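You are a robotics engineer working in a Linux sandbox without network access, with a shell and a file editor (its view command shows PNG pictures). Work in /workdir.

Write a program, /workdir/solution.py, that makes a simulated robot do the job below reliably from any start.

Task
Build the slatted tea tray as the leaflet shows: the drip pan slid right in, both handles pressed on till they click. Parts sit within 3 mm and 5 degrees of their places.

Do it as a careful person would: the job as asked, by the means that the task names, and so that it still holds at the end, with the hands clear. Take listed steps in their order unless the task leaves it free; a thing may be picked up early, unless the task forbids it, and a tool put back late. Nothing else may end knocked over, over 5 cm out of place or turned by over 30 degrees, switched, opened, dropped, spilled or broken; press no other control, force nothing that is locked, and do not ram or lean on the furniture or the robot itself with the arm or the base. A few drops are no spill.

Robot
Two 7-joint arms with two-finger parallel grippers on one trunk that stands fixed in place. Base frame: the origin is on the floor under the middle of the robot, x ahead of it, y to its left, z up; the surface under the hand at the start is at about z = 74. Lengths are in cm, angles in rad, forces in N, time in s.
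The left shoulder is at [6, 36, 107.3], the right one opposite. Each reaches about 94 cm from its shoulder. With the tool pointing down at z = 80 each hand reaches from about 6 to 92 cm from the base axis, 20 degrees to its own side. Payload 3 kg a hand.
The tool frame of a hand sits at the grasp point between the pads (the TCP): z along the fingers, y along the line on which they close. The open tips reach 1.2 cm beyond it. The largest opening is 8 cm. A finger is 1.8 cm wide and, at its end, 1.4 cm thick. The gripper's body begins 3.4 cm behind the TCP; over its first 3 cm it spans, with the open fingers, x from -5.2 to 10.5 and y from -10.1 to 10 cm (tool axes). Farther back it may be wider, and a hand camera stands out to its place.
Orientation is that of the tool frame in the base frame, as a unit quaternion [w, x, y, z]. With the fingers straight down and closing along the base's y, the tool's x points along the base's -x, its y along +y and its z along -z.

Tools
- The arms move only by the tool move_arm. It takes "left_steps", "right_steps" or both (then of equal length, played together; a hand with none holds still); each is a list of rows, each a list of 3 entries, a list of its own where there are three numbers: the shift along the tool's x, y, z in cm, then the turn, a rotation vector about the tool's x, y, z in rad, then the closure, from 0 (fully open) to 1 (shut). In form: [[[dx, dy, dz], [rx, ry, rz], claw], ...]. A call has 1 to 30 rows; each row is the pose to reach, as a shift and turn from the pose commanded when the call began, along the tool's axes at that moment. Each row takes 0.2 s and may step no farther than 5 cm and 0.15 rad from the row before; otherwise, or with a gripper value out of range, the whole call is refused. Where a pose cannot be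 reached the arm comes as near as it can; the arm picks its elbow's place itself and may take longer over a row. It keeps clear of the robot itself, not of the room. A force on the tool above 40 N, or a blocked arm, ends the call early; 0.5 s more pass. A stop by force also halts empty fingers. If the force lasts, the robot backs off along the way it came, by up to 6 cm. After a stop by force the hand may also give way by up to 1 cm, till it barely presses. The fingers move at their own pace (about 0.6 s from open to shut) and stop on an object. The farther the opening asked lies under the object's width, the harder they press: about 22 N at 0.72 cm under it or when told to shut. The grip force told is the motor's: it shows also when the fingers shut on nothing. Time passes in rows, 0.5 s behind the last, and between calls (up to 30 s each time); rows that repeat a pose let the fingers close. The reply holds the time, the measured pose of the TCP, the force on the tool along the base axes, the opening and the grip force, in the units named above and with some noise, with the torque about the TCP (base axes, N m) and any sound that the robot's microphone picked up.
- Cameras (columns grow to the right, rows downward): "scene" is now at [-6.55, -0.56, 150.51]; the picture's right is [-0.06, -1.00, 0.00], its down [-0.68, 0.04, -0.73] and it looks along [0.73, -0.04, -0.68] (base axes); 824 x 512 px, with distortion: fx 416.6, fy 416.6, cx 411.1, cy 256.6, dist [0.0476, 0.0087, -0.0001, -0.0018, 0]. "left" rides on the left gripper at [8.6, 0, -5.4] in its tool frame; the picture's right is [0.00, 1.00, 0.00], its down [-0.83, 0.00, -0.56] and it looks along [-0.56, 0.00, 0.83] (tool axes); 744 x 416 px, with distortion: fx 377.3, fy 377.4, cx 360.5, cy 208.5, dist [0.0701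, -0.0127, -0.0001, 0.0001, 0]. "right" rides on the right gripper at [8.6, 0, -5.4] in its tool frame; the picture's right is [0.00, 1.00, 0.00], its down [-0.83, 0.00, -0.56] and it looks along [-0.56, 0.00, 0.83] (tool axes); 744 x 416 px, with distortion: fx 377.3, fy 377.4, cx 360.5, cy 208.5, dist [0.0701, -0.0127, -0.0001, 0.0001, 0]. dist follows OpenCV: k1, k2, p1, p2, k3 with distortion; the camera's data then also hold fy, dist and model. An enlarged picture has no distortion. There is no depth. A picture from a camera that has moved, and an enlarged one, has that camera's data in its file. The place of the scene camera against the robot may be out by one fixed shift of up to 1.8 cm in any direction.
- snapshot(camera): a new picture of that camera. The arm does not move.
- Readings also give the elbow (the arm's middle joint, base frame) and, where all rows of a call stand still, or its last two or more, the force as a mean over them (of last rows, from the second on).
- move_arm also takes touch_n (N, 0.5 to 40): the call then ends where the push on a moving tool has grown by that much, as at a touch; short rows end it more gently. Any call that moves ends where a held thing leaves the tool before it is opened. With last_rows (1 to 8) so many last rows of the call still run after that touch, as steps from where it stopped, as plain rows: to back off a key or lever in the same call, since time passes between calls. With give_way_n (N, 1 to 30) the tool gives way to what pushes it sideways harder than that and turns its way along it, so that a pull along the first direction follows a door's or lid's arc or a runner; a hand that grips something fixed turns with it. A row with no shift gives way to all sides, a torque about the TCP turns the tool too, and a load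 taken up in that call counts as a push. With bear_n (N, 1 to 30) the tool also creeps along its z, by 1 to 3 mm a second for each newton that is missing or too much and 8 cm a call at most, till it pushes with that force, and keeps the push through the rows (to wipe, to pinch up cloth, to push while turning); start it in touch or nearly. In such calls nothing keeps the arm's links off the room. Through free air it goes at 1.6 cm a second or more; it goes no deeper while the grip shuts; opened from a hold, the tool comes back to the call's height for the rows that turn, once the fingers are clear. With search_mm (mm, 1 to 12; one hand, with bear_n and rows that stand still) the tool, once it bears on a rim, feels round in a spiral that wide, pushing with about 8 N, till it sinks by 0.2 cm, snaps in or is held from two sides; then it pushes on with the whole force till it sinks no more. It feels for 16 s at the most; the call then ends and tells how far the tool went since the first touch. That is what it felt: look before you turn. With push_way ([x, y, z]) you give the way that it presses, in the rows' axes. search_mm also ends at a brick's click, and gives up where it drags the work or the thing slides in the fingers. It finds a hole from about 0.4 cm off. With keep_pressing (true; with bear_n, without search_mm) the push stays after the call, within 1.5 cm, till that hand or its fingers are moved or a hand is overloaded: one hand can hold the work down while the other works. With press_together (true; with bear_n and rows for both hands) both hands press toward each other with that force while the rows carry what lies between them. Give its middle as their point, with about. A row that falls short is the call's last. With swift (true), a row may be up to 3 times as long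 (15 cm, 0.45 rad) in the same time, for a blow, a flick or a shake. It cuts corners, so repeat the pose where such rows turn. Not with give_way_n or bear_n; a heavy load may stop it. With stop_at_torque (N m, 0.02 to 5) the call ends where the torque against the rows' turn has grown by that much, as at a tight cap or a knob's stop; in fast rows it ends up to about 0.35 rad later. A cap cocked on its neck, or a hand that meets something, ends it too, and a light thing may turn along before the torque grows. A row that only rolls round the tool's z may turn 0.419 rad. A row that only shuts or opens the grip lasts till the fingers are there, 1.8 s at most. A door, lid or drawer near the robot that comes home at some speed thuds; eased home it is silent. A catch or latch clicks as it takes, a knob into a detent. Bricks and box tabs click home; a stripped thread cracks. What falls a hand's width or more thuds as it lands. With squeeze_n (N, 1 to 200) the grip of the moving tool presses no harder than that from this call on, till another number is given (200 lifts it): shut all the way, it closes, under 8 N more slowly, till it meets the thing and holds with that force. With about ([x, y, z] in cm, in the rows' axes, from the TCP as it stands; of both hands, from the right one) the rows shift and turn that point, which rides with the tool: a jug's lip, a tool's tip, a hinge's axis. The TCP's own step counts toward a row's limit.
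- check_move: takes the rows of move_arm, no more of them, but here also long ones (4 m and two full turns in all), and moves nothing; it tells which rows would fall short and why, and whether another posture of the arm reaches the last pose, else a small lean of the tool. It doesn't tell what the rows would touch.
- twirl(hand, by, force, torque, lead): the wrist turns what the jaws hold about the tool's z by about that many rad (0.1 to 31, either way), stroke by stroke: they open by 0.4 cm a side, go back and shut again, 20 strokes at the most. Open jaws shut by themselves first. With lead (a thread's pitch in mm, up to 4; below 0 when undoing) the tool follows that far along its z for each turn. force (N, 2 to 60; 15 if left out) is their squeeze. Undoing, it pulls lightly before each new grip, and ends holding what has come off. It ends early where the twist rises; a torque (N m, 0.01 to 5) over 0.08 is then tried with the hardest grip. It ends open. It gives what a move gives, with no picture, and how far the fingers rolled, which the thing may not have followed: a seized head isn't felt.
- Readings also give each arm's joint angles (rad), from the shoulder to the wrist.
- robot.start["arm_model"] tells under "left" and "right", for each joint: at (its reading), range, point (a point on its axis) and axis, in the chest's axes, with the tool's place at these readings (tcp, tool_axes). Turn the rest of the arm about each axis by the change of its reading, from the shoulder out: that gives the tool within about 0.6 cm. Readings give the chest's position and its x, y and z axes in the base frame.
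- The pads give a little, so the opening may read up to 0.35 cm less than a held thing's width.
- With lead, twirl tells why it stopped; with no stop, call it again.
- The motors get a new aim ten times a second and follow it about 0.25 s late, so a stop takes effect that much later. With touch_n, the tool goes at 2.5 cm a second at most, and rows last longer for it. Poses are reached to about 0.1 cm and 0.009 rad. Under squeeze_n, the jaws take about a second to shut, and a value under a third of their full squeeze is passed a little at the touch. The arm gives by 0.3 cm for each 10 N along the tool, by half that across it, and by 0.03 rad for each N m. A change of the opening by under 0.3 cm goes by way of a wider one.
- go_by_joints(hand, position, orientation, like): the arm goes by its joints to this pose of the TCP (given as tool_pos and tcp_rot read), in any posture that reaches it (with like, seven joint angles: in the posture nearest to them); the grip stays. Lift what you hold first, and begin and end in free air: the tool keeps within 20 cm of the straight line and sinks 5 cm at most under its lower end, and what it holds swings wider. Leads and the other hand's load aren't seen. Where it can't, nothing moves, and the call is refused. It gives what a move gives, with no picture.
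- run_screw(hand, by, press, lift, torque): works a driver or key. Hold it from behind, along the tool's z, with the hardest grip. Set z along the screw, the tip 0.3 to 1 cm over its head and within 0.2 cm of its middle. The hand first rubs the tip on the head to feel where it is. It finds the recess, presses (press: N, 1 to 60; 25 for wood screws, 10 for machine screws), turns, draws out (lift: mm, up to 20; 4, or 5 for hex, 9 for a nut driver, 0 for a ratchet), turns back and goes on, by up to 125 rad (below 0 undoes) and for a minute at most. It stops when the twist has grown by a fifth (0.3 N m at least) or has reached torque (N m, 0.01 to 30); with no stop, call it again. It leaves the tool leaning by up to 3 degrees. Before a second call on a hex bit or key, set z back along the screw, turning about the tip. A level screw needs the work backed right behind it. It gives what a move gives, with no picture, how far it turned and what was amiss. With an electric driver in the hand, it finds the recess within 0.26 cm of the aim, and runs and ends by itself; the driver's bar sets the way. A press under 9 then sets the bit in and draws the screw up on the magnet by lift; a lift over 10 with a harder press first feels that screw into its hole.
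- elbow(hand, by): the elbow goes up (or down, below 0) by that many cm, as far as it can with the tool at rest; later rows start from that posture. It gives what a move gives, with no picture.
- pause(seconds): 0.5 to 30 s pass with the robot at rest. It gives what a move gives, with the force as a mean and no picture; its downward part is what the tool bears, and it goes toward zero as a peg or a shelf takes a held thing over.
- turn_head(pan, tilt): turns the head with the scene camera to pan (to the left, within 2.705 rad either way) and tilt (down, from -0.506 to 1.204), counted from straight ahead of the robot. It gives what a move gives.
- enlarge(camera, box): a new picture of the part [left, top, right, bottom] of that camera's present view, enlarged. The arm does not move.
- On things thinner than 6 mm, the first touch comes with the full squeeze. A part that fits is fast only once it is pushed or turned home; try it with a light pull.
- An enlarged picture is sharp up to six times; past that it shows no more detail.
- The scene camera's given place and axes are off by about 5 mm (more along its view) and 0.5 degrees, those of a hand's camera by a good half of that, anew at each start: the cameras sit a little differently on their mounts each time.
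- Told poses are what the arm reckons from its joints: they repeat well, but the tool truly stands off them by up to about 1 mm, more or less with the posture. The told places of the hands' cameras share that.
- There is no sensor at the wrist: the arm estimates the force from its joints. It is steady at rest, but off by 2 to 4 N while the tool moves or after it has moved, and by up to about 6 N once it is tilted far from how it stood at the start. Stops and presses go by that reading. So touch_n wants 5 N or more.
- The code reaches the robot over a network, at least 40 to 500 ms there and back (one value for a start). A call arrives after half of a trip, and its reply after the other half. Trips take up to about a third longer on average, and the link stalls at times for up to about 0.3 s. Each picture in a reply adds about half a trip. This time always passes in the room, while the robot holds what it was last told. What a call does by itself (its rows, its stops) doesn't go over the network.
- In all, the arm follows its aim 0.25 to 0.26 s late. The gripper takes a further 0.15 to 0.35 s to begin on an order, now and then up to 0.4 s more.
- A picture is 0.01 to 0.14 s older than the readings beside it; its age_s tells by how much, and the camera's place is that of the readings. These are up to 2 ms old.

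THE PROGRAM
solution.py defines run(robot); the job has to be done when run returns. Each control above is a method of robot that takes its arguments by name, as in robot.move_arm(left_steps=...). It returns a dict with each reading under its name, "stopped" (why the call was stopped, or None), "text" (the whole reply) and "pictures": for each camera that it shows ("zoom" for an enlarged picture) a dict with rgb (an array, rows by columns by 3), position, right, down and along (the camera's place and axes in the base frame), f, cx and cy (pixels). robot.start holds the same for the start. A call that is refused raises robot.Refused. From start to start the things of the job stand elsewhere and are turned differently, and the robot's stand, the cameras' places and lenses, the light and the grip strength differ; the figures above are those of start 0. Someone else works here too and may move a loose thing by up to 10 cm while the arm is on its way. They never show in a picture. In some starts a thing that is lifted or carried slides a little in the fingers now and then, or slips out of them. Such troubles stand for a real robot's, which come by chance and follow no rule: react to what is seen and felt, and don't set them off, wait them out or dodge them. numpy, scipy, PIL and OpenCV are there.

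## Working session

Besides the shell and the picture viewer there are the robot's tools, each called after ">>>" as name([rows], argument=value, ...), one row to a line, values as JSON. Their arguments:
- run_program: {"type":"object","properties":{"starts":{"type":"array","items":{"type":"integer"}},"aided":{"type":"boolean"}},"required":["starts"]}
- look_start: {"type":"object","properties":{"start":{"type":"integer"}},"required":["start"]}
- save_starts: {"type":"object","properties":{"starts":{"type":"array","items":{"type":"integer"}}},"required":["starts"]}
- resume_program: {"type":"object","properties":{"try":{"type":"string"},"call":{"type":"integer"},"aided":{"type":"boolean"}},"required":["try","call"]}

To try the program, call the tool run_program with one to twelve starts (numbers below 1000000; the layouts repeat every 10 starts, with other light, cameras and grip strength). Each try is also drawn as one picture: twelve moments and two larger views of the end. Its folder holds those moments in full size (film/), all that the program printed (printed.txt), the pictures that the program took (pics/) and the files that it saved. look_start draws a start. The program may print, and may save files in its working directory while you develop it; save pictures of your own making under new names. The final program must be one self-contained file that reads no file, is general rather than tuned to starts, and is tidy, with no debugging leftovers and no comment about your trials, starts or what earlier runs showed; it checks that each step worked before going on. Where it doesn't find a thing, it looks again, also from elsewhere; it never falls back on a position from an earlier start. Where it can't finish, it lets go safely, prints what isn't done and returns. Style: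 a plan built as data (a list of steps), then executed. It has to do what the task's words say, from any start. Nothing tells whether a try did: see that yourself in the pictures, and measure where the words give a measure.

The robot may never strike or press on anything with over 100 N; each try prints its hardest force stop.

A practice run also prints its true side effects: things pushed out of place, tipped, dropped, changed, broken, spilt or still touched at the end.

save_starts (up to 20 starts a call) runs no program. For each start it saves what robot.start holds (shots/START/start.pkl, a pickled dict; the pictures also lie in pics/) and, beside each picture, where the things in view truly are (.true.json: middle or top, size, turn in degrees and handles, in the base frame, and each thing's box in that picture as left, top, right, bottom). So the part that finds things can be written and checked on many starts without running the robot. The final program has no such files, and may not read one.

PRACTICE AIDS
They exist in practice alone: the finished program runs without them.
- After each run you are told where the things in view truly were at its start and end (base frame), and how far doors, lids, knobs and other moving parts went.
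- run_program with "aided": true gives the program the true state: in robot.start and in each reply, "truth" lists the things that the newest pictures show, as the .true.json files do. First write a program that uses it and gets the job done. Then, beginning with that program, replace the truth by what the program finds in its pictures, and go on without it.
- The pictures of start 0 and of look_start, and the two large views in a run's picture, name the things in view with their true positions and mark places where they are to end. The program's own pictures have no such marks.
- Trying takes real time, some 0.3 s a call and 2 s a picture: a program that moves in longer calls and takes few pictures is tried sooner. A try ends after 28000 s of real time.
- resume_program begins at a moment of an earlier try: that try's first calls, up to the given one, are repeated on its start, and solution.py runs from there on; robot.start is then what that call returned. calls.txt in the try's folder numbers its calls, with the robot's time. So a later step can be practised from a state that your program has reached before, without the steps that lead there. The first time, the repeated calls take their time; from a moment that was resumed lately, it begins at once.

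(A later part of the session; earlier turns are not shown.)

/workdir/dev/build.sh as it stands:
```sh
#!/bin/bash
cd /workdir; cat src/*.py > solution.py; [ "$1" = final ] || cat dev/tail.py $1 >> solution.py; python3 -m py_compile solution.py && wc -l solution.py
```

```bash
cd /workdir && cat src/c_arms.py src/d_table.py
```

```text
# ---------------------------------------------------------------- the arms
# A hand's pose has its origin at the TCP, z up the fingers and y along the line on which they
# close; its camera rides on the -x side.

TOOL = np.diag([-1.0, 1.0, -1.0, 1.0])
TIP, WIDEST, TRAVEL_HEIGHT = 1.2, 8.0, 13.0


class Trouble(Exception):
    """Something did not go as it should, so the step has to be looked at afresh."""


def hand_boxes(opening):
    """The two fingers, which thicken toward their roots, and last the gripper's body."""
    fingers = [box(-0.95, 0.95, s * opening / 2, s * (opening / 2 + thick), low, high)
               for s in (-1, 1) for thick, low, high in ((1.4, -TIP, 0.8), (1.8, 0.8, 2.0), (2.6, 2.0, 3.4))]
    return np.array([*fingers, box(-10.5, 5.2, -10.1, 10.1, 3.4, 6.4)])


@functools.lru_cache
def hand_points(opening):
    return np.concatenate([underside(block, 0.9) for block in hand_boxes(opening)])


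class Link:
    """The robot, with its latest readings and how often a snap fit was heard to take and to come loose."""

    def __init__(self, robot):
        self.robot, self.readings, self.snaps, self.pops = robot, dict(robot.start), 0, 0

    def call(self, control, **arguments):
        try:
            reply = getattr(self.robot, control)(**arguments)
        except self.robot.Refused as refusal:
            raise Trouble(f"{control} was refused: {refusal}") from refusal
        self.readings.update(reply)
        heard = str(reply.get("heard"))
        self.snaps += heard.count("snap")
        self.pops += heard.count("pop")
        return reply


class Arm:
    SPAN = 71.9                 # from shoulder to wrist, stretched out
    WRIST = 20.7, 8.8           # the wrist lies so far up the hand, and so far in toward the shoulder
    TWIST = -105.0, 190.0       # how far the hand turns from pointing outward
    RESTING = [0.0, -0.38, 0.0, 2.09, 0.0, 1.43, 0.0]
    ELBOW_OUT = [0.11, 0.38, 0.08, 2.03, -0.04, 0.74, 0.21]
    ELBOW_IN = [0.75, 0.45, -0.59, 2.02, 0.35, 0.77, -0.05]

    def __init__(self, link, side, posture):
        self.link, self.side, self.posture = link, side, posture
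        self.outer = 1 if side == "left" else -1
        self.shoulder = np.array([6.0, 36.0 * self.outer, link.readings["chest position"][Z]])
        self.ready = rigid(65.0, 25.0 * self.outer, 96.0)
        self.resting, self.claw, self.held_width = False, 0.0, None
        self.mount, self.white = np.eye(4), None
        self.door = -50.0           # how far to the right the hand may go
        self.aim = self.pose        # the commanded pose, from which the rows count

    def reading(self, name):
        return self.link.readings[f"{self.side}_{name}"]

    @property
    def pose(self):
        tool = rigid(*self.reading("tool_pos"))
        tool[:3, :3] = Rotation.from_quat(np.roll(self.reading("tcp_rot"), -1)).as_matrix()
        return tool @ TOOL

    @property
    def width(self):
        return self.reading("gripper_width")

    # -- what it can reach; these take one pose or a stack of them

    def outward(self, poses):
        way = (poses[..., :3, 3] - self.shoulder) * (1, 1, 0)
        return way / np.linalg.norm(way, axis=-1, keepdims=True)

    def bearing(self, poses):
        way = self.outward(poses)
        return np.degrees(np.arctan2(way[..., Y], way[..., X]))

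    def twist(self, poses):
        middle = np.mean(self.TWIST)
        return wrap(self.outer * (self.bearing(poses) - heading(poses)) - middle) + middle

    def slack(self, poses):
        """By how much the arm could stretch farther."""
        up = poses[..., :3, 2]
        way = poses[..., :3, 3] + self.WRIST[0] * up - self.shoulder
        along = (way * up).sum(-1)
        return self.SPAN - np.hypot(along, np.sqrt((way ** 2).sum(-1) - along ** 2) - self.WRIST[1])

    def clears_door(self, poses):
        """Far to the right the elbow nears the open door, the more so the farther the hand is turned."""
        return poses[..., Y, 3] > self.door + 0.03 * np.maximum(self.twist(poses), 0.0)

    def manages(self, poses, slack=0.8):
        twist, leans_back = self.twist(poses), (poses[..., :3, 2] * self.outward(poses)).sum(-1)
        return ((self.slack(poses) > slack) & (twist > self.TWIST[0]) & (twist < self.TWIST[1])
                & (leans_back < 0.2) & self.clears_door(poses))

    def within_reach(self, pose, slack=0.6):
        return rigid(*(1.05 * min(0.0, self.slack(pose) - slack) * self.outward(pose))) @ pose

    # -- moving

    def line(self, start, goal, pace=4.0, pivot=np.eye(4), bow=0.0):
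        """Poses from start to goal, one a row: the pivot goes straight, or bows toward the robot."""
        first, last = (numbers(pose @ pivot) for pose in (start, goal))
        last[YAW] = first[YAW] + (self.bearing(goal) - self.bearing(start)
                                  - self.outer * (self.twist(goal) - self.twist(start)))
        turns = np.abs(last - first)[ROLL:].sum() / min(7.5, 3.0 + 1.5 * pace)
        rows = int(max((np.linalg.norm((last - first)[:ROLL]) + 3 * bow) / pace, turns)) + 1
        way = np.linspace(first, last, rows + 1)
        way[:, X] -= bow * np.sin(np.linspace(0, np.pi, rows + 1))
        return [self.within_reach(rigid(*values) @ inv(pivot), 0.2) for values in way[1:]]

    def play(self, poses, **options):
        """Go through the poses; tells why the arm was stopped, if it was."""
        for first in range(0, len(poses), 26):
            steps = [TOOL @ inv(self.aim) @ pose @ TOOL for pose in poses[first:first + 26]]
            rows = [[step[:3, 3].tolist(), Rotation.from_matrix(step[:3, :3]).as_rotvec().tolist(), self.claw]
                    for step in steps]
            stopped = self.link.call("move_arm", **{f"{self.side}_steps": rows}, **options)["stopped"]
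            goal = poses[first + len(rows) - 1]
            miss = numbers(inv(goal) @ self.pose)
            self.aim = self.pose if stopped or "bear_n" in options else goal @ rigid(*(0.3 * miss))
            if self.held_width and self.width < self.held_width - min(0.5, self.held_width / 2):
                self.held_width = None
                raise Trouble("the part slipped out of the fingers")
            if stopped:
                return stopped
        return None

    def feel(self, *goals, pace=0.5, **options):
        """Go through the goals in straight lines; tells why the arm was stopped, if it was."""
        stops = [self.aim, *goals]
        return self.play([pose for a, b in zip(stops, goals) for pose in self.line(a, b, pace)], **options)

    def move(self, *goals, pace=4.0, **options):
        self.arrive(goals[-1], self.feel(*goals, pace=pace, **options))

    def arrive(self, goal, stopped):
        miss = inv(goal) @ self.pose
        if stopped or np.linalg.norm(miss[:3, 3]) > 1.0 or Rotation.from_matrix(miss[:3, :3]).magnitude() > 0.07:
            raise Trouble(f"the {self.side} hand did not get there ({stopped or 'it fell short'})")

    def set_opening(self, opening):
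        """The fingers go to this opening with the next rows."""
        self.claw, self.held_width = float(1.0 - opening / WIDEST), None

    def open(self, opening):
        self.set_opening(opening)
        self.play([self.aim])

    def shut_on(self, width, doubt=0.0):
        self.open(0.0)
        if not max(width - 0.3, width / 2) - doubt < self.width < width + 0.08 + doubt:
            raise Trouble(f"the fingers shut to {self.width:.2f} cm on what should be {width} cm wide")
        self.held_width = self.width

    def _swing(self, goal, posture):
        turn = np.roll(Rotation.from_matrix((goal @ TOOL)[:3, :3]).as_quat(), 1)
        reply = self.link.call("go_by_joints", hand=self.side, position=goal[:3, 3].tolist(),
                               orientation=turn.tolist(), like=posture)
        self.aim = self.pose if reply["stopped"] else goal
        self.arrive(goal, reply["stopped"])

    def travel(self, goal, height):
        """Take the empty hand to the goal by way of that height."""
        if self.resting:
            self._swing(self.ready, self.posture)
            self.resting = False
        ways = [at_height(pose, height) for pose in (self.aim, goal) if pose[Z, 3] < height - 0.5]
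        self.move(*ways, goal)

    def rest(self, height):
        """Draw the hand back, out of the scene camera's way."""
        if not self.resting:
            if self.pose[Z, 3] < self.ready[Z, 3] + 2.0:
                self.travel(self.ready, height)
            self._swing(rigid(50.0, 37.0 * self.outer, 122.0), self.RESTING)
            self.resting = True

    def look(self):
        picture = self.link.call("snapshot", camera=self.side)["pictures"][self.side]
        view = View(picture, self.mount, white=self.white, fingers=[(self.pose, hand_boxes(self.width)[:-1])])
        self.white = view.white
        return view


# ---------------------------------------------------------------- where to grip and where to put things

@dataclass(eq=False)
class Grip:
    """A way to hold a part: the hand's pose in the part's axes, as it comes to it and as it holds it."""
    taking: np.ndarray
    held: np.ndarray
    width: float
    opening: float
    cost: float


def grips_at(spot, width, opening, cost=0.0, pitches=(0,), rolls=(0,)):
    """Grips with the fingertips at the spot, either way round, upright or leaning."""
    return [Grip(spot @ rigid(yaw=yaw, pitch=pitch, roll=roll) @ rigid(z=TIP),
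                 spot @ rigid(yaw=yaw, pitch=pitch) @ rigid(z=TIP),
                 width, opening, cost + abs(pitch) / 20 + abs(roll) / 15)
            for yaw in (0, 180) for pitch in pitches for roll in rolls]


def bar_grips(tips, width, offsets=(), pitches=(0,), cost=0.0):
    return [grip for x in (0.0, *offsets, *np.negative(offsets))
            for grip in grips_at(rigid(x=x, z=tips), width, 2.6, cost + abs(x) / 5, pitches, (0, -9, 9))]


PAN_SEAT = rigid(y=-8.6, z=FLOOR_TOP)
PAN_START = rigid(y=-16.6) @ PAN_SEAT
KNOB_SIDE, SLAT_TIPS, FRAME_TOLL = 2.2, 0.9, 1.2
LEANS = 0, -10, 10, -18, 18, 26, 33
HOOKS = (0, 0), (0, -15), (90, 0), (-90, 0), (180, 26), (180, 38), (180, 48)     # a hand's yaw from outward, and pitch
PANEL_GRIPS = [grip for x in (-KNOB_SIDE, KNOB_SIDE) for grip in grips_at(rigid(x=x, z=0.6), 1.2, 2.6)]
PINCHES = [grip for x in (-KNOB_SIDE, KNOB_SIDE) for grip in grips_at(rigid(x, -8.0, 1.9), 2.4, 4.2)]
BACK_WALL, FRONT_WALL = (grips_at(rigid(y=y, z=3.25), 1.2, 3.2) for y in (7.4, -7.4))
FITTING_GRIPS = {
    "pan": [grip for grip in PANEL_GRIPS if inv(grip.held)[X, 3] < 0],
    "bearer": bar_grips(0.65, 1.3),
    "dark slat": bar_grips(SLAT_TIPS, 1.3),
    "pale slat": bar_grips(SLAT_TIPS, 1.3),
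    "handle": bar_grips(1.7, 1.4),
}
SLAT_GRIPS = (bar_grips(0.35, 1.3, (2.0,), cost=-0.2) + bar_grips(0.7, 1.3, (2.0, 4.0, 5.5), LEANS)
              + bar_grips(0.95, 1.3, (2.0, 4.0, 5.5), cost=1.5))
SHIFTING_GRIPS = {
    "pan": PANEL_GRIPS + [grip for spot in (rigid(y=15.15), rigid(7.8, 6.0, yaw=90), rigid(-7.8, 6.0, yaw=90))
                          for grip in grips_at(raised(spot, 0.45), 0.3, 2.4, 1.0)],
    "bearer": bar_grips(0.65, 1.3, (2.8, 5.6), LEANS) + bar_grips(1.0, 1.3, (2.8, 5.6), cost=1.5),
    "dark slat": SLAT_GRIPS,
    "pale slat": SLAT_GRIPS,
    "handle": bar_grips(1.7, 1.4, (), LEANS),
}


@functools.cache
def shifting_grips(kind, roll):
    if not roll:
        return SHIFTING_GRIPS[kind]
    shape = SHAPES[kind].rolled(roll)
    if kind == "handle":
        near, far = shape.coloured[0, :, Y]
        return grips_at(rigid(y=(near + far) / 2, z=0.3), far - near, far - near + 0.7, pitches=(0, -18, 18))
    width = np.ptp(shape.bounds[:, Y])
    return [grip for x in (0.0, -2.8, 2.8, -5.5, 5.5)
            for grip in grips_at(rigid(x=x, z=0.5), width, width + 1.1, 0.5 * (abs(x) < 5), LEANS)]


def stray_grips(part):
    """Wide grips, deep or shallow, for a part whose pose is known only roughly."""
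    if part.kind == "pan":
        return [grip for x in (-KNOB_SIDE, KNOB_SIDE) for grip in grips_at(rigid(x=x, z=1.0), 1.2, 3.2)]
    bar = part.shape.coloured[0]
    slant, reach = numbers(part.pose)[PITCH], 0.0 if part.kind == "handle" else bar[1, X] - 1.2
    return [grip for x in np.unique(np.linspace(-reach, reach, 9))
            for z, opening, roll in itertools.product((0.3, 0.65, 1.0), (3.6, 2.7), (0, -15, 15))
            for grip in grips_at(rigid(x, bar[:, Y].mean(), bar[0, Z] + z), 1.7, opening,
                                 abs(x) / 3 + 2 * z + 3.6 - opening, {0, -18, 18, slant / 2, -slant / 2}, (roll,))]


@dataclass
class Move:
    """One part carried from where it lies to a new place on the table."""
    part: Part
    goal: np.ndarray
    arm: Arm = None
    grip: Grip = None
    cost: float = np.inf


class Table:
    """What lies where, as last seen."""

    def __init__(self, ground, top, leaflet, frame, fitted, loose):
        self.ground, self.top, self.leaflet = ground, top, ndimage.binary_dilation(leaflet, iterations=9)
        self.frame, self.fitted, self.loose = frame, fitted, loose
        self.front = np.median(ground.x[top.argmax(0), 0][top.any(0)])
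        self._heights = {}

    def heights(self, without=None):
        """A map of the z that a hand has to stay above, were that part not there."""
        if without not in self._heights:
            gone = [without, *(self.fitted if without is self.frame else ())]
            card = 2.5 * ndimage.distance_transform_edt(self.leaflet) * self.ground.STEP
            heights = self.ground.level + card - 40.0 * (self.ground.x < self.front - 0.7)
            for part in (part for part in [self.frame, *self.fitted, *self.loose] if part not in gone):
                for block in part.shape.boxes:
                    points = carry(part.pose, corners(block + [[-0.25, -0.25, 0], [0.25, 0.25, 0]]))
                    heights = np.maximum(heights, points[:, Z].max() * self.ground.cells(hull(points)))
            self._heights[without] = heights
        return self._heights[without]

    def clearance(self, points, without=None):
        return (points[..., Z] - self.ground.under(self.heights(without), points)).min(-1)

    def has_room(self, hands, opening, part=None):
        return self.clearance(carry(hands, hand_points(opening)), part) > 0.15

    def usable(self, arm, part, grips):
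        """The grips by which the arm can take the part as it lies, best first."""
        hands = ((grip, part.pose @ grip.taking) for grip in sorted(grips, key=lambda grip: grip.cost))
        return [grip for grip, hand in hands if arm.manages(hand) and self.has_room(hand, grip.opening, part)]

    def places(self, step, turn, x=None):
        """Poses all over the part of the table that the hands reach."""
        x, y, yaw = np.mgrid[x or slice(55, 86, step), -52:30:step, 0:360:turn].reshape(3, -1)
        return stack_of(np.c_[x, y, np.full(len(x), self.ground.level), 0 * x, 0 * x, yaw])

    def over(self, low, high, step):
        """Points in a box over the table at which a stray part could be."""
        points = np.mgrid[tuple(slice(a, b, step) for a, b in zip(low, high))].reshape(3, -1).T
        return points[self.ground.under(self.top & ~self.leaflet, points)]

    def gaps(self, part, keep_free=None):
        """A map of how far the nearest other thing is."""
        taken = (self.heights(part) > self.ground.level) | (False if keep_free is None else keep_free)
        return ndimage.distance_transform_edt(~taken) * self.ground.STEP

    def best_move(self, part, goals, costs, arms, grips):
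        """The cheapest way to take the part to one of the goals with one grip."""
        best, order = Move(part, None), np.argsort(costs)
        goals, costs = goals[order], costs[order]
        for arm in arms:
            for grip in self.usable(arm, part, grips):
                hands = goals[costs + grip.cost < best.cost] @ grip.held
                body = carry(hands, corners(hand_boxes(0.0)[-1]))
                managed = np.flatnonzero(arm.manages(hands, 1.2) & (self.clearance(body, part) > 0))[:300]
                for k in managed[self.has_room(hands[managed], grip.opening, part)][:1]:
                    best = Move(part, goals[k], arm, grip, costs[k] + grip.cost)
        return best

    def quarter_turn(self, part, arm):
        """A move that rolls a tipped part back by a quarter turn. The hand ends level, so beyond the table's edge."""
        after = Part(part.kind, None, part.roll - 90).shape
        places = self.places(1.5, 15.0, slice(self.front + 2.0, self.front + 6.1, 0.5))
        gap = self.ground.under(self.gaps(part), carry(places, underside(after.bounds, 1.5))).min(1)
        goals = raised(places, 0.25) @ rigid(roll=12.0) @ after.upright @ inv(part.shape.upright)
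        facing = -(goals[:, :3, Z] * arm.outward(goals)).sum(1)
        costs = (0.6 * np.maximum(3.0 - gap, 0) - 0.4 * np.minimum(places[:, X, 3] - self.front, 4.0) - 2.0 * facing
                 + 0.03 * np.abs(places[:, Y, 3] + 10.0))
        fits = (gap > 1.0) & (facing > 0.4) & (np.abs(places[:, Y, 3] + 10.0) < 26.0)
        return self.best_move(part, goals[fits], costs[fits], [arm], shifting_grips(part.kind, part.roll))

    def hooks(self, part, arms):
        """Ways to draw the part inward: an arm, its pose with the fingertips behind the near edge, and the way."""
        low, high = part.shape.body
        for (yaw, pitch), share, arm in itertools.product(HOOKS, (0.0, -0.35, 0.35), arms):
            start = (low + high)[:2] / 2 + (share * (high - low)[X], 0.0)
            spot = part.pose @ rigid(*start, max(0.45, high[Z] - 2.2) + np.sin(np.radians(abs(pitch))))
            way = np.r_[(66.0, 15.0 * arm.outer) - spot[:2, 3], 0.0]
            way /= np.linalg.norm(way)
            own = (way @ part.pose[:3, :3])[:2] + 1e-9
            edge = np.min((np.where(own > 0, high[:2], low[:2]) - start) / own)
            hand = rigid(*(spot[:3, 3] + (edge - 3.3) * way), pitch=pitch, yaw=arm.bearing(spot) + yaw) @ rigid(z=TIP)
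            if arm.manages(hand, 0.3) and self.has_room(hand, 0.0, part):
                yield arm, hand, way

    def free_place(self, part, arms, keep_free=None, grips=None):
        """A move of the part to free ground, if possible where the first of the arms can grip it for fitting."""
        gaps, inland = self.gaps(part, keep_free), ndimage.distance_transform_edt(self.top) * self.ground.STEP
        goals = self.places(1.5, 15.0)
        goals = goals[(self.ground.under(np.minimum(gaps, inland), goals[:, :3, 3]) > 2.4)
                      & ((apart(goals, part.pose) > 2.0) | (turn_between(goals, part.pose) > 20.0))]
        points = carry(goals, underside(part.shape.bounds, 1.5))
        gap, edge = (self.ground.under(cells, points).min(1) for cells in (gaps, inland))
        fits = (gap > 1.2) & (edge > 1.0)
        goals, gap, edge = goals[fits], gap[fits], edge[fits]
        handy = np.zeros(len(goals), bool)
        wanted = shifting_grips(part.kind, part.roll) if part.roll else FITTING_GRIPS[part.kind]
        for grip in (grip for grip in wanted if not grip.cost):
            managed = arms[0].manages(goals @ grip.held, 2.2) & ~handy
            handy[managed] = self.has_room(goals[managed] @ grip.held, grip.opening + 1.0, part)
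        costs = (0.02 * apart(goals, part.pose) + 0.004 * turn_between(goals, part.pose) + by_the_door(goals)
                 + 0.6 * np.maximum(3.8 - gap, 0) + 0.3 * np.maximum(4.0 - edge, 0)
                 + ~handy * (5.0 + 0.2 * np.maximum(5.0 - arms[0].slack(goals), 0)))
        return self.best_move(part, goals, costs, arms, grips or shifting_grips(part.kind, part.roll))

    def frame_site(self, arms, grips, room, costs_at):
        """Where the frame should stand: its move there, and the loose parts that lie in its room.

        room: boxes in the frame's axes that have to be free; costs_at(poses, strict) rates each
        pose for the work that is to be done there.
        """
        marks = np.zeros(self.top.shape, int)
        for bit, part in enumerate(self.loose):
            marks |= self.ground.cells(part.outline()) * (1 << bit)
        sound = ndimage.binary_erosion(self.top, iterations=8) & ~self.leaflet
        pan = sum(1 << bit for bit, part in enumerate(self.loose) if part.kind == "pan")
        tolls = [1.5 if any(self.usable(arm, part, shifting_grips(part.kind, part.roll)) for arm in arms) else 20.0
                 for part in self.loose]

        def rate(poses, strict):
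            costs = costs_at(poses, strict)
            poses, costs = poses[np.isfinite(costs)], costs[np.isfinite(costs)]
            grown = 0.8 * strict * np.array([[-1, -1, 0], [1, 1, 0]])
            under = [carry(poses, underside(block + grown, 1.2)) for block in room]
            met = [np.bitwise_or.reduce(self.ground.under(marks, points), axis=1) for points in under]
            costs = costs + np.where(self.ground.under(sound, under[0]).all(1) & (met[0] & pan == 0), 0, np.inf)
            met = np.bitwise_or.reduce(met) & ~pan
            blockers = met[:, None] >> np.arange(len(self.loose)) & 1
            return poses, costs + blockers @ tolls, blockers

        _, staying, blockers = rate(self.frame.pose[None], False)
        move = Move(self.frame, self.frame.pose, cost=min(staying, default=np.inf))
        if grips and move.cost > FRAME_TOLL:
            poses, costs, in_the_way = rate(self.places(1.5, 10.0), True)
            costs += FRAME_TOLL + 0.01 * apart(poses, self.frame.pose) + 0.002 * turn_between(poses, self.frame.pose)
            other = self.best_move(self.frame, poses, costs, arms[:1], grips)
            if other.cost < move.cost:
                move, blockers = other, in_the_way[(poses == other.goal).all((1, 2))]
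        return move, [part for row in blockers[:1] for part, met in zip(self.loose, row) if met]


def by_the_door(hands):
    """A cost for work far to the right, where the forearm comes close to the door post."""
    return 0.15 * np.maximum(-38.0 - hands[..., Y, 3], 0.0)
```

```bash
cd /workdir && sed -n 1,320p src/e_job.py
```

```text
# ---------------------------------------------------------------- the job

FRAME_ROOM = box(-11.3, 11.3, -8.7, 8.7, 0, 0)
FINGER_ROOM = box(-13.6, 13.6, -13.0, 11.0, 0, 0)
PAN_ROOM = box(-9.4, 9.4, -28.5, -8.0, 0, 0)
DOOR_MARGIN = 13.7      # how far the hands keep from the table's right end
ATTEMPTS = 7


@dataclass(eq=False)
class Step:
    name: str
    kind: str
    seat: np.ndarray        # the part's place, in the frame's axes
    method: object


class Job:
    def __init__(self, robot, plan):
        self.link, self.plan, self.done = Link(robot), plan, []
        self.right, self.left = Arm(self.link, "right", Arm.ELBOW_IN), Arm(self.link, "left", Arm.ELBOW_OUT)
        self.arms = [self.right, self.left]
        self.level, self.scene_shift = 74.0, None
        self.frame = self.table = self.top = self.leaflet = self.zoom = None
        self.load = self.tipped = self.doubted = self.checked = None

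    @property
    def pending(self):
        return [step for step in self.plan if step not in self.done]

    @property
    def fitted(self):
        return [Part(step.kind, self.frame.pose @ step.seat) for step in self.done]

    def travel(self, arm, goal):
        for other in self.arms:
            if other is not arm:
                other.rest(self.level + TRAVEL_HEIGHT)
        arm.travel(goal, self.level + TRAVEL_HEIGHT)

    # -- looking

    def scene(self, pan=-0.13):
        """The whole table, seen by the head camera with the arms out of the way."""
        for arm in self.arms:
            arm.rest(self.level + TRAVEL_HEIGHT)
        if self.zoom is None:
            self.link.call("turn_head", pan=pan, tilt=0.72)
            wide = View(self.link.call("snapshot", camera="scene")["pictures"]["scene"])
            spots = wide.pixels(corners(box(50, 104, -62, 38, self.level, self.level)))
            self.zoom = np.r_[spots.min(0).clip(0), np.minimum(spots.max(0), wide.size - 1)].astype(int).tolist()
        picture = self.link.call("enlarge", camera="scene", box=self.zoom)["pictures"]["zoom"]
        return Ground(View(picture, shift=self.scene_shift or (0.0, 0.0, 0.0)), self.level)

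    def viewpoint(self, arm, target, twist, distance):
        """A pose from which the arm's camera looks at the target."""
        yaw = arm.bearing(target) - arm.outer * twist
        aim = rigid(*target[:3, 3], yaw=yaw) @ rigid(8.6 - 0.56 * distance, 0, 0.83 * distance - 5.4)
        return arm.within_reach(aim, 2.5)

    def look_at(self, arm, target, twist, distance):
        self.travel(arm, self.viewpoint(arm, target, twist, distance))
        return arm.look()

    def find_frame(self, ground):
        """The frame as the head camera shows it, or else as the hand cameras do from high up."""
        elsewhere = (Ground(self.look_at(arm, rigid(78.0, 18.0 * arm.outer, self.level), 0.0, 42.0), self.level)
                     for arm in self.arms)
        for ground in itertools.chain([ground], elsewhere):
            fits = [either_way(ground.view, Part("frame", pose), 3.0, rise=2.5) for pose in guess_frame(ground)]
            for frame, like in sorted(fits, key=lambda fit: -fit[1].score):
                if like.fit > 0.55:
                    return frame.at(at_height(frame.pose, self.level))
        raise Trouble("the frame is not to be seen")

    def get_bearings(self):
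        """Find the frame, and learn from it the table's height and how the cameras sit."""
        ground, arm = self.scene(), self.right
        rough = self.find_frame(ground)
        views = [self.look_at(arm, raised(rough.pose, 3.0), 0.0, 30.0)]
        frame, like = either_way(views[0], rough, 4.0, rise=1.0)
        if like.fit < 0.5:
            raise Trouble("the frame is no longer where it was")
        self.level = self.touch_frame(frame.at(at_height(frame.pose, self.level)))
        arm.set_opening(WIDEST)
        across = wrap(2 * (arm.twist(frame.pose) + 90.0)) / 2
        views += [self.look_at(arm, raised(frame.pose, 3.0), twist, 25.0) for twist in (-80.0, across, 80.0, 160.0)]
        frame = slot_side([ground.view, *views], frame)
        self.frame = frame = self.learn_mount(arm, views, frame.at(at_height(frame.pose, self.level)))
        self.learn_mount(self.left, [self.look_at(self.left, raised(frame.pose, 3.0), twist, 28.0)
                                     for twist in (-70.0, 0.0, 70.0)], frame)
        ground = self.scene()
        rough, like = fit_lying(ground.view, frame, 4.0, turn=3.0, rise=3.0)
        shifted = rigid(*(frame.pose - rough.pose)[:3, 3]) @ ground.view.pose
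        if like.fit < 0.55 or np.linalg.norm(frame.pose - rough.pose) > 4.0:
            raise Trouble("the head camera and the hand camera do not agree")
        values = adjust([ground.view], frame.shape, lambda view, v: inv(rigid(*v) @ shifted) @ frame.pose,
                        [1.5, 1.0, 1.5], reaches=(5, 4, 3, 2, 2))
        self.scene_shift = tuple(values + (shifted - ground.view.told)[:3, 3])

    @staticmethod
    def learn_mount(arm, views, frame):
        mount, frame = calibrate(views, frame)
        for view in views:
            view.pose = view.told @ mount
        if any(like.count > 200 and like.edges < 0.55 for like in (likeness(v, frame.shape, frame.pose) for v in views)):
            raise Trouble(f"the {arm.side} camera's views of the frame do not agree")
        arm.mount = mount
        return frame

    def touch_frame(self, frame):
        """The table's height, felt with the fingertips on the nearest wall of the frame."""
        arm = self.right
        spots = [frame.pose @ rigid(x, y, WALL_TOP + TIP, yaw=yaw) for x in (-6.0, 0.0, 6.0) for y in (-7.4, 7.4)
                 for yaw in (0, 180)]
        spots += [frame.pose @ rigid(x, y, WALL_TOP + TIP, yaw=yaw) for x in (-9.9, 9.9) for y in (-6.6, 6.6)
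                  for yaw in (90, 270)]
        spot = max(spots, key=lambda pose: min(arm.slack(pose), 4.0) - 0.01 * abs(arm.twist(pose)))
        height = self.tap(spot, 6.0, 1.0) if arm.manages(spot) else spot[Z, 3]
        if height is None:
            raise Trouble("the fingertips did not meet the frame")
        return height - TIP - WALL_TOP

    def tap(self, spot, force, depth):
        """Bring the shut fingertips down on a spot; gives the TCP's height where they met that force, if they did."""
        arm = self.right
        arm.set_opening(0.0)
        self.travel(arm, raised(spot, 1.6))
        height = arm.pose[Z, 3] if arm.feel(raised(spot, -depth), pace=0.15, touch_n=force) else None
        arm.move(raised(spot, 3.0))
        return height

    def locate_frame(self, view, within, extra=()):
        blockers = [*extra, *(part.solid() for part in self.fitted)]
        frame, like = fit_lying(view, self.frame, within, blockers, turn=3.0 * within)
        if like.edges < 0.55:
            raise Trouble("the frame is not where it was")
        self.frame = frame

    def survey(self):
        """See afresh where the frame and the loose parts lie."""
        ground = self.scene()
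        try:
            self.locate_frame(ground.view, 1.5)
        except Trouble:
            pose = self.find_frame(ground).pose
            self.frame = Part("frame", pose @ rigid(yaw=180 * (turn_between(pose, self.frame.pose) > 90)))
            self.locate_frame(ground.view, 2.0)
        loose = find_loose(ground, collections.Counter(step.kind for step in self.pending), [self.frame, *self.fitted])
        if self.tipped:
            loose = [self.tipped if part.kind == self.tipped.kind and apart(part.pose, self.tipped.pose) < 2.5 else part
                     for part in loose]
        if self.doubted:
            loose = [part for part in loose if part.kind != self.doubted.kind or apart(part.pose, self.doubted.pose) > 1.5]
            self.doubted = None
        if self.top is None:
            self.top, self.leaflet = ground.top_and_leaflet([self.frame, *loose])
            self.right.door = self.left.door = ground.y[self.top].min() + DOOR_MARGIN
        self.table = Table(ground, self.top, self.leaflet, self.frame, self.fitted, loose)

    def missing(self):
        """The kinds of the parts that are neither fitted nor seen on the table."""
        return collections.Counter(s.kind for s in self.pending) - collections.Counter(p.kind for p in self.table.loose)

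    # -- picking up and putting down

    def pick(self, arm, part, grip):
        """Take the part after a last look at it."""
        self.approach(arm, part, grip)
        self.doubted = part
        others = [other.solid() for other in [self.frame, *self.fitted] if part.kind != "frame"]
        seen, like = any_side_up(arm.look(), part, others)
        if like.fit < (0.5 if part.kind == "frame" else 0.6):
            raise Trouble(f"the {part.kind} is no longer where it was")
        turn = turn_between(seen.pose, part.pose)
        if turn > 90 and seen.shape.period == 180:
            seen, turn = seen.at(seen.pose @ rigid(yaw=180)), 180 - turn
        if seen.roll != part.roll or turn > 90:
            self.tipped, self.doubted = seen, None
            raise Trouble(f"the {part.kind} lies on another face than it seemed to")
        self.grasp(arm, seen, grip)
        self.load = Move(part, seen.pose, arm, grip)

    def approach(self, arm, part, grip):
        arm.set_opening(grip.opening)
        self.travel(arm, arm.within_reach(raised(part.pose @ grip.taking, 7.5)))

    def grasp(self, arm, part, grip, doubt=0.0):
        goal = part.pose @ grip.taking
        arm.move(raised(goal, 2.6))
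        arm.move(goal, pace=0.6, touch_n=10.0)
        arm.shut_on(grip.width, doubt)
        self.load = self.tipped = self.doubted = None

    def convey(self, arm, part, grip, goal):
        """Carry the held part to the goal, no higher than it takes to pass over what lies on the way."""
        start, end = arm.aim, goal @ grip.held
        rise = (end - start)[Z, 3]
        points = np.r_[hand_points(2.0), carry(inv(grip.held), underside(
            part.shape.bounds + [[-0.5, -0.5, 0], [0.5, 0.5, 0]], 0.9))]
        middle, routes = inv(grip.held) @ rigid(*part.shape.bounds.mean(0)), []
        for bow, pivot in itertools.product((0.0, 4.0, 8.0, 12.0), (middle, np.eye(4))):
            way = np.array([start, *arm.line(start, raised(end, -rise), 2.0, pivot, bow)])
            lifts = ndimage.maximum_filter1d(1.2 - self.table.clearance(carry(way, points), part), 3).clip(min(rise, 0))
            lifts[-1] = max(lifts[-1], rise)
            routes.append((lifts.max() + 0.4 * bow + 50.0 * (1 - arm.clears_door(way).mean()), way, lifts))
        _, way, lifts = min(routes, key=lambda route: route[0])
        rows = np.arange(len(way))
        way = [raised(pose, lift) for pose, lift in zip(way, (lifts - 2.0 * np.abs(rows[:, None] - rows)).max(1))]
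        arm.arrive(end, arm.play(arm.line(start, way[0], 1.2) + way[1:] + arm.line(way[-1], end, 1.2)))

    def put_down(self, move, drop=1.0):
        """Carry the held part to its place, lower it by drop, and draw the fingers off it."""
        arm, goal = move.arm, move.goal @ move.grip.held
        self.convey(arm, move.part, move.grip, raised(move.goal, drop))
        arm.feel(goal, pace=0.3, touch_n=10.0)
        arm.open(move.grip.opening)

    def shift(self, move):
        print(f"moving the {move.part.kind} with the {move.arm.side} hand")
        self.pick(move.arm, move.part, move.grip)
        self.put_down(move)
        if move.part.kind == "frame":
            self.frame = Part("frame", move.goal)
        self.survey()

    def set_upright(self, move):
        print(f"rolling the {move.part.kind} back")
        arm = move.arm
        self.pick(arm, move.part, move.grip)
        self.put_down(move, 11.0)
        arm.move(rigid(*(4.0 * arm.aim[:2, Z])) @ arm.aim, pace=0.6)
        arm.travel(arm.ready, arm.ready[Z, 3])
        self.survey()

    def let_go(self):
        """Put what is held on the table, or else lower it where it is, and lift the hands clear."""
        for arm in self.arms:
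            if arm.held_width and self.load:
                back, self.load = self.load, None
                fresh = back if back.part.kind in ("frame", "pan") else self.table.free_place(back.part, [arm], grips=[back.grip])
                with contextlib.suppress(Trouble):
                    self.put_down(fresh if fresh.grip else back)
                if arm.held_width:
                    arm.feel(at_height(arm.aim, self.level + 2.0), touch_n=8.0)
            if not arm.resting:
                arm.open(min(arm.width + 0.8, WIDEST))
                arm.feel(arm.aim @ rigid(z=4.0), pace=1.0)

    def rake(self, parts):
        """Draw a part that no grip can take inward, with the fingertips behind its near edge."""
        for part in parts:
            for arm, hook, way in self.table.hooks(part, self.arms):
                print(f"drawing the {part.kind} nearer with the {arm.side} hand")
                arm.set_opening(0.0)
                self.travel(arm, arm.within_reach(raised(hook, 4.0)))
                arm.feel(hook, pace=0.3, touch_n=6.0)
                arm.feel(rigid(*(7.5 * way)) @ arm.aim, pace=0.6, touch_n=15.0)
                arm.feel(rigid(*(-0.6 * way)) @ arm.aim @ rigid(z=2.5), pace=1.0)
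                return self.survey()
        raise Trouble(f"the {parts[0].kind} cannot be moved from where it lies")

    def set_aside(self, parts, keep_free=None):
        """Take whichever of the parts is easiest to move to free ground."""
        move = min((self.table.free_place(part, self.arms, keep_free) for part in parts), key=lambda move: move.cost)
        if move.grip:
            self.shift(move)
        else:
            self.rake(parts)

    def fetch(self, kind):
        """A part of this kind that lies upright and handy for the right hand, and the grips for it."""
        for _ in range(6):
            parts = sorted((part for part in self.table.loose if part.kind == kind),
                           key=lambda part: apart(part.pose, self.frame.pose))
            if not parts:
                raise Trouble(f"no {kind} is to be seen")
            for part in (part for part in parts if not part.roll):
                if grips := self.table.usable(self.right, part, FITTING_GRIPS[kind]):
                    return part, grips
            turns = [self.table.quarter_turn(part, self.right) for part in parts if part.roll]
            if turns and (turn := min(turns, key=lambda move: move.cost)).grip:
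                self.set_upright(turn)
            elif any(part.kind == "handle" and part.roll == 180 for part in parts):
                self.rake([part for part in parts if part.roll == 180])
            else:
                self.set_aside(parts)
        raise Trouble(f"no {kind} could be brought within reach")

    def stand_frame(self, room, costs_at):
        """Bring the frame to where the next work on it can be done, and clear its room."""
        for _ in range(8):
            grips = {0: BACK_WALL + FRONT_WALL, 1: BACK_WALL + PINCHES}.get(len(self.done), [])
            move, blockers = self.table.frame_site(self.arms, grips, room, costs_at)
            if blockers:
                outlines = (hull(carry(move.goal, corners(block))) for block in room)
                self.set_aside(blockers, np.any([self.table.ground.cells(o) for o in outlines], axis=0))
            elif move.grip:
                self.shift(move)
            elif np.isfinite(move.cost):
                return self.recheck()
            else:
                self.rake([self.table.frame])
        raise Trouble("the frame could not be brought to its place")

    def sliding_costs(self, poses, strict):
        arm, slack = self.right, 2.5 if strict else 1.2
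        pans = [part for part in self.table.loose if part.kind == "pan"]
        grips = [grip for pan in pans for grip in self.table.usable(arm, pan, FITTING_GRIPS["pan"])] or PANEL_GRIPS
        fine = np.any([arm.manages(poses @ PAN_START @ grip.held, slack) & arm.manages(poses @ PAN_SEAT @ grip.held, slack)
                       for grip in grips], axis=0)
        fine &= self.table.ground.under(self.top, (poses @ PAN_START @ rigid(y=3.0))[:, :3, 3])
        return np.where(fine, by_the_door(poses @ PAN_START), np.inf)

    def laying_costs(self, poses, strict):
        seats = np.array([poses @ step.seat @ rigid(z=2.0) for step in self.plan if step.kind != "pan"])
        slack = self.right.slack(seats).min(0)
        between_hands = 0.3 * np.maximum(poses[:, Y, 3] + 21.0, 0.0)
```

```bash
cd /workdir && sed -n 321,620p src/e_job.py
```

```text
        costs = by_the_door(seats).max(0) + between_hands + 0.15 * np.maximum(5.0 - slack, 0.0)
        return np.where(slack > (2.5 if strict else 1.2), costs, np.inf)

    # -- fitting

    def bring(self, step, above):
        """Fetch the step's part and hold it at the pose above (in its seat's axes).

        Gives its seat, turned the way that the part is held, and the hand's pose in the part's axes.
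        """
        arm = self.right
        part, grips = self.fetch(step.kind)
        ways = [(grip, step.seat @ rigid(yaw=yaw)) for grip in grips
                for yaw in (0, 180) if yaw == 0 or part.kind != "pan"]
        ways = [(grip, seat) for grip, seat in ways if arm.manages(self.frame.pose @ seat @ above @ grip.held)]
        if not ways:
            raise Trouble(f"the {part.kind} cannot be turned the way that it has to go in")
        grip, seat = min(ways, key=lambda way: way[0].cost + 0.003 * (
            abs(arm.twist(part.pose @ way[0].held) - 30) + 2 * abs(arm.twist(self.frame.pose @ way[1] @ way[0].held) - 20)))
        self.pick(arm, part, grip)
        self.table.loose.remove(part)
        if part.kind != "pan" and grip.held[X, X] < 0:
            seat, held = seat @ rigid(yaw=180), rigid(yaw=180) @ grip.held
        else:
            held = grip.held
        goal = self.frame.pose @ seat @ above
        self.convey(arm, part, grip, goal @ held @ inv(grip.held))
        view, shape, expected = arm.look(), part.shape, arm.pose @ inv(held)
        pose, merit = fit_held(view, shape, expected)
        slid = numbers(inv(expected) @ pose)
        print("moving: held", slid, merit)
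        if merit < 0.5 or abs(slid[Z]) > 0.45 or abs(slid[PITCH]) > 3.0:
            raise Trouble(f"the {part.kind} has slid in the fingers")
        if part.kind != "pan":
            pose = refine(view, shape, expected @ rigid(x=slid[X]), {X: 0.2, Y: 0.1, YAW: 0.3}, reaches=(9, 5, 3, 2))
            self.locate_frame(view, 0.8, [(pose, shape.boxes)])
            held = inv(pose) @ arm.pose
        return self.frame.pose @ seat, held

    def slide_in(self, step):
        arm = self.right
        for pan in [part for part in self.table.loose if part.kind == "pan" and part.overlaps(self.frame)]:
            x, y, _, _, _, yaw = numbers(inv(self.frame.pose @ step.seat) @ pan.pose)
            if abs(x) < 1.0 and abs(yaw) < 10.0 and y > -4.0:
                return self.pinch_home()
            if abs(x) < 4.0 and abs(yaw) < 30.0 and y < 0.0:
                self.draw_out(pan, y + 17.5)
        self.fetch("pan")
        self.stand_frame([FRAME_ROOM, PAN_ROOM], self.sliding_costs)
        self.view_slot(1.0)
        seat, held = self.bring(step, rigid(y=-16.0, z=1.5))
        self.load = None

        def at(y, z):
            return seat @ rigid(y=y, z=z) @ held

        arm.move(at(-15.2, -0.1), at(-13.2, 0.4), at(-12.0, 0.15), pace=0.3, touch_n=12.0)
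        arm.move(at(-3.6, 0.1), pace=0.6, touch_n=12.0)
        arm.open(2.6)
        self.pinch_home()

    def draw_out(self, pan, way):
        """Pull a pan that has stuck in the slot straight back."""
        arm = self.right
        for grip in self.table.usable(arm, pan, PANEL_GRIPS)[:1]:
            self.pick(arm, pan, grip)
            self.load = None
            arm.feel(rigid(*(-way * pan.pose[:3, Y])) @ raised(arm.aim, 0.5), pace=0.6, touch_n=15.0)
            arm.open(grip.opening)
            self.survey()

    def view_slot(self, within):
        view = self.look_at(self.right, self.frame.pose @ rigid(y=-4.0, z=3.0), 0.0, 24.0)
        self.locate_frame(view, within)
        return view

    def pinch_home(self):
        """Squeeze the pan's front against the frame's wall, which takes it right in."""
        arm = self.right
        self.view_slot(2.0)
        pinch = max((self.frame.pose @ grip.held for grip in PINCHES),
                    key=lambda pose: min(arm.slack(pose), 4.0) - 0.02 * abs(arm.twist(pose)))
        wide = rigid(*(-1.9 * self.frame.pose[:3, Y])) @ pinch
        arm.set_opening(WIDEST)
        self.travel(arm, raised(wide, 4.5))
        arm.move(wide, pinch, pace=0.6, touch_n=12.0)
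        arm.shut_on(2.4)
        arm.open(4.2)

    def lower_in(self, step):
        """A bearer goes in by one corner first, which finds the pocket's end and side for it."""
        arm = self.right
        self.stand_frame([FRAME_ROOM, FINGER_ROOM], self.laying_costs)
        seat, held = self.bring(step, rigid(x=-4.0, z=7.0))
        rim, side = WALL_TOP - POCKET_FLOOR, np.sign(arm.outward(seat) @ seat[:3, Y])

        def at(x, y, z, roll, pitch):
            corner = tilted((-9.69, -0.65 * side, 0), roll=roll * side, pitch=pitch)
            return seat @ rigid(x, y * side, rim + z) @ corner @ held

        arm.move(at(0.2, 0.25, 4.4, 0, 0), at(0.2, 0.25, 1.6, 15, -2.5), at(0.2, 0.25, 0.5, 15, -2.5), pace=1.0)
        arm.move(at(0.2, 0.25, -0.22, 15, -2.5), at(-0.16, 0.25, -0.22, 15, -2.5), at(-0.16, 0.25, -0.24, 15, 0),
                 at(-0.16, -0.15, -0.26, 15, 0), at(-0.16, -0.22, -0.35, 0, 0), pace=0.15)
        arm.feel(at(-0.14, -0.2, -rim - 0.1, 0, 0), pace=0.3, touch_n=8.0)
        arm.open(2.2)

    def lay_in(self, step):
        """A slat is tried at its notches till it is felt to go in, and let go where the fingers have room to open."""
        arm = self.right
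        self.stand_frame([FRAME_ROOM, FINGER_ROOM], self.laying_costs)
        seat, held = self.bring(step, rigid(x=-1.0, z=5.5))
        inward, clear = np.sign((self.frame.pose - seat)[:3, 3] @ seat[:3, Y]), SLAT_HEIGHT + 0.1 - SLAT_TIPS

        def at(x, y, z, pitch=0.0):
            return seat @ rigid(x, y * inward, z) @ tilted((-6.7, 0, 0), pitch=pitch) @ held

        arm.move(at(0.25, 0, 3.6, -3.5), at(0.25, 0, 2.1, -3.5), pace=1.0)
        arm.move(at(0.25, 0, 1.2, -3.5), at(-0.12, 0, 1.2, -3.5), at(-0.12, 0, 1.05), pace=0.15)
        for y in (0.04, 0.16, -0.08, 0.28, -0.2, 0.4, -0.32):
            arm.move(at(-0.06, y, 1.05), pace=0.15)
            if not arm.feel(at(-0.06, y, 0.3), pace=0.12, touch_n=6.0) and (arm.pose - at(0, 0, 0.5))[Z, 3] < 0:
                break
            arm.move(at(-0.06, y, 1.05), pace=0.3)
        else:
            raise Trouble("it does not go into its notches")
        print("moving: entered at", y)
        arm.move(at(-0.06, y, clear), pace=0.15)
        arm.open(1.65)
        arm.move(*(at(-0.06, y + jog, clear) for jog in (0.35, -0.35, 0.0)), pace=0.2)

    def press_on(self, step):
        """A handle is felt onto its dowels and pressed till it clicks."""
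        arm = self.right
        self.stand_frame([FRAME_ROOM, FINGER_ROOM], self.laying_costs)
        seat, held = self.bring(step, rigid(x=-1.0, z=4.5))
        arm.move(raised(seat, 2.5) @ held, raised(seat, 1.4) @ held, pace=0.6)
        snaps = self.link.snaps
        arm.play([arm.aim], bear_n=20.0, search_mm=4.0)
        if self.link.snaps == snaps and np.linalg.norm((arm.pose - seat @ held)[:3, 3]) > 0.45:
            raise Trouble("it has missed its dowels")
        arm.open(2.6)

    def click_home(self, step):
        """Press with the fingertips on handles that sit in place, till each of them has been heard to hold."""
        arm, handles = self.right, [other for other in (step, *self.done) if other.kind == "handle"]
        for handle, x in itertools.product(handles, (0.0, -1.5, 1.5)):
            if self.link.snaps - self.link.pops < len(handles):
                spots = [self.frame.pose @ handle.seat @ rigid(x, 0, HANDLE_HEIGHT + TIP, yaw=yaw) for yaw in (0, 180)]
                self.tap(min(spots, key=lambda spot: abs(arm.twist(spot) - 30)), 22.0, 1.2)
        if self.link.snaps - self.link.pops < len(handles):
            raise Trouble("it has not clicked home")

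    def offset(self, view, step):
        """How far a view shows the step's part from its seat, and how well it shows it."""
        seat, shape = self.frame.pose @ step.seat, SHAPES[step.kind]
        others = [part.solid() for part in [self.frame, *self.fitted] if not np.allclose(part.pose, seat)]
        pose = refine(view, shape, seat, {X: 0.2, Y: 0.1, Z: 0.2, PITCH: 1.0, YAW: 0.7}, others)
        return numbers(inv(seat) @ pose), likeness(view, shape, pose, others)

    def sits(self, step):
        """Whether a picture, taken from the side, shows the step's part in its seat."""
        arm, seat = self.right, self.frame.pose @ step.seat
        side = np.sign((self.frame.pose - seat)[:3, 3] @ seat[:3, Y]) * (-1 if step.kind == "pan" else 1)
        twist = 0.0 if arm.resting else arm.twist(arm.aim)
        if not arm.resting:
            arm.move(raised(arm.aim, 4.0))
        arm.set_opening(WIDEST)
        view = self.look_at(arm, seat @ rigid(y=7.0 * side, z=1.0), twist, 22.0)
        self.locate_frame(view, 1.0, [(seat, SHAPES[step.kind].boxes)])
        off, like = self.offset(view, step)
        print("moving:", step.name, off.round(2), round(float(like.edges), 2))
        return like.edges > 0.62 and np.abs(off[:ROLL]).max() < 0.27 and np.abs(off[ROLL:]).max() < 2.5

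    def recheck(self):
        """If the frame has been moved since the last step, see that all is still in place in it."""
        if self.done and (apart(self.frame.pose, self.checked) > 2.0 or turn_between(self.frame.pose, self.checked) > 6.0):
            for step in self.done:
                if not self.sits(step):
                    self.done.remove(step)
                    raise Trouble(f"the {step.name} has come out of its place")
            self.checked = self.frame.pose

    def tick_off(self, step):
        self.click_home(step)
        self.done.append(step)
        self.checked = self.frame.pose
        self.table = Table(self.table.ground, self.top, self.leaflet, self.frame, self.fitted, self.table.loose)

    # -- parts that have gone astray

    def pan_in_slot(self):
        view = self.view_slot(2.0)
        fits = [fit_lying(view, Part("pan", self.frame.pose @ rigid(y=-out) @ PAN_SEAT), 1.6, [self.frame.solid()])
                for out in (0.0, 3.0, 6.0, 9.0)]
        pan, like = max(fits, key=lambda fit: fit[1].score)
        return [pan] if like.score > 0.6 else []

    def hunt(self, kind):
        """Look from several sides where the head camera shows unexplained wood, and where it cannot see."""
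        table, colour, known = self.table, SHAPES[kind].colour, [self.frame, *self.fitted, *self.table.loose]
        scene = Clues(table.ground.view, colour, known, self.level)
        spots = table.over((*Ground.LOW, self.level + 1.0), (*Ground.HIGH, self.level + 7.5), 0.6)
        spots = spots[scene.at(spots) > 0.8]
        places = [self.frame.pose[:3, 3] + (x, 0.0, 3.0) for x in (0.0, 12.0)]
        if len(spots) > 30:
            places.insert(0, spots[np.argmax(spatial.KDTree(spots).query_ball_point(spots, 6.0, return_length=True))])
        for place in places:
            arm = self.left if place[Y] > 8.0 else self.right
            arm.set_opening(WIDEST)
            views = [self.look_at(arm, rigid(*place), twist, 26.0) for twist in (-75.0, 0.0, 75.0, 150.0)]
            clues = [scene, *(Clues(view, colour, known, self.level) for view in views)]
            spots = table.over((*place[:2] - 15.0, self.level + 0.6), (*place[:2] + 15.0, self.level + 11.0), 0.5)
            stray, merit = find_stray(clues, kind, spots)
            print("moving: stray", place, stray and (stray.roll, numbers(stray.pose)), merit)
            if merit > 0.3:
                ways = [stray.pose @ rigid(yaw=yaw) for yaw in ((0, 180) if kind == "pan" else (0,))]
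                return stray.at(max(ways, key=lambda pose: sum(likeness(v, stray.shape, pose).edges for v in views)))
        return None

    def retrieve(self, kind):
        """Find a part that the head camera does not make out, and lay it in the open."""
        if kind == "pan" and (pans := self.pan_in_slot()):
            self.table.loose += pans
        elif stray := self.hunt(kind):
            print(f"taking up the stray {kind}")
            move = self.table.free_place(stray, self.arms, grips=stray_grips(stray))
            if not move.grip:
                self.rake([stray])
                raise Trouble(f"the stray {kind} could not be gripped where it lay")
            self.approach(move.arm, stray, move.grip)
            self.grasp(move.arm, stray, move.grip, doubt=0.7)
            self.put_down(move)
            self.survey()

    def take_stock(self, step):
        """With the hands free, see where everything lies, and go after the parts that are missing."""
        self.let_go()
        if self.scene_shift is None:
            self.get_bearings()
        self.survey()
        if step.kind in self.missing() and self.sits(step):
            self.tick_off(step)
        for kind in SHAPES:
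            for _ in range(self.missing()[kind]):
                if kind in self.missing():
                    self.retrieve(kind)

    def execute(self):
        """Work through the plan. After a trouble, take stock and go on with the first step that is not done."""
        troubles, afresh = collections.Counter(), True
        while self.pending and troubles[step := self.pending[0]] < ATTEMPTS:
            try:
                if afresh:
                    self.take_stock(step)
                if step in self.pending:
                    step.method(self, step)
                    if not self.sits(step):
                        raise Trouble("it does not sit in its place")
                    self.tick_off(step)
                afresh = False
            except Trouble as trouble:
                print(f"{step.name}: {trouble}")
                troubles[step] += 1
                afresh = True

    def finish(self):
        """Leave the hands clear, and tell what is not done."""
        with contextlib.suppress(Trouble):
            if any(arm.held_width for arm in self.arms):
                self.let_go()
            for arm in self.arms:
                arm.rest(self.level + TRAVEL_HEIGHT)
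        print("Not done: " + ", ".join(step.name for step in self.pending) if self.pending else "The tray is built.")


SLAT_LEVEL = POCKET_FLOOR + NOTCH_FLOOR
PLAN = [
    Step("drip pan", "pan", PAN_SEAT, Job.slide_in),
    Step("back bearer", "bearer", rigid(y=BEARER_Y, z=POCKET_FLOOR), Job.lower_in),
    Step("front bearer", "bearer", rigid(y=-BEARER_Y, z=POCKET_FLOOR), Job.lower_in),
    *(Step(f"{kind} in notch {k + 1}", kind, rigid(x=NOTCH_X[k], z=SLAT_LEVEL, yaw=90), Job.lay_in)
      for kind, notches in (("dark slat", (0, 2, 4)), ("pale slat", (1, 3, 5))) for k in notches),
    Step("left handle", "handle", rigid(x=-DOWEL_X, z=WALL_TOP, yaw=90), Job.press_on),
    Step("right handle", "handle", rigid(x=DOWEL_X, z=WALL_TOP, yaw=90), Job.press_on),
]


def run(robot):
    job = Job(robot, PLAN)
    try:
        job.execute()
    finally:
        job.finish()
```

```bash
cd /workdir && dev/build.sh
```

```text
1792 solution.py
```

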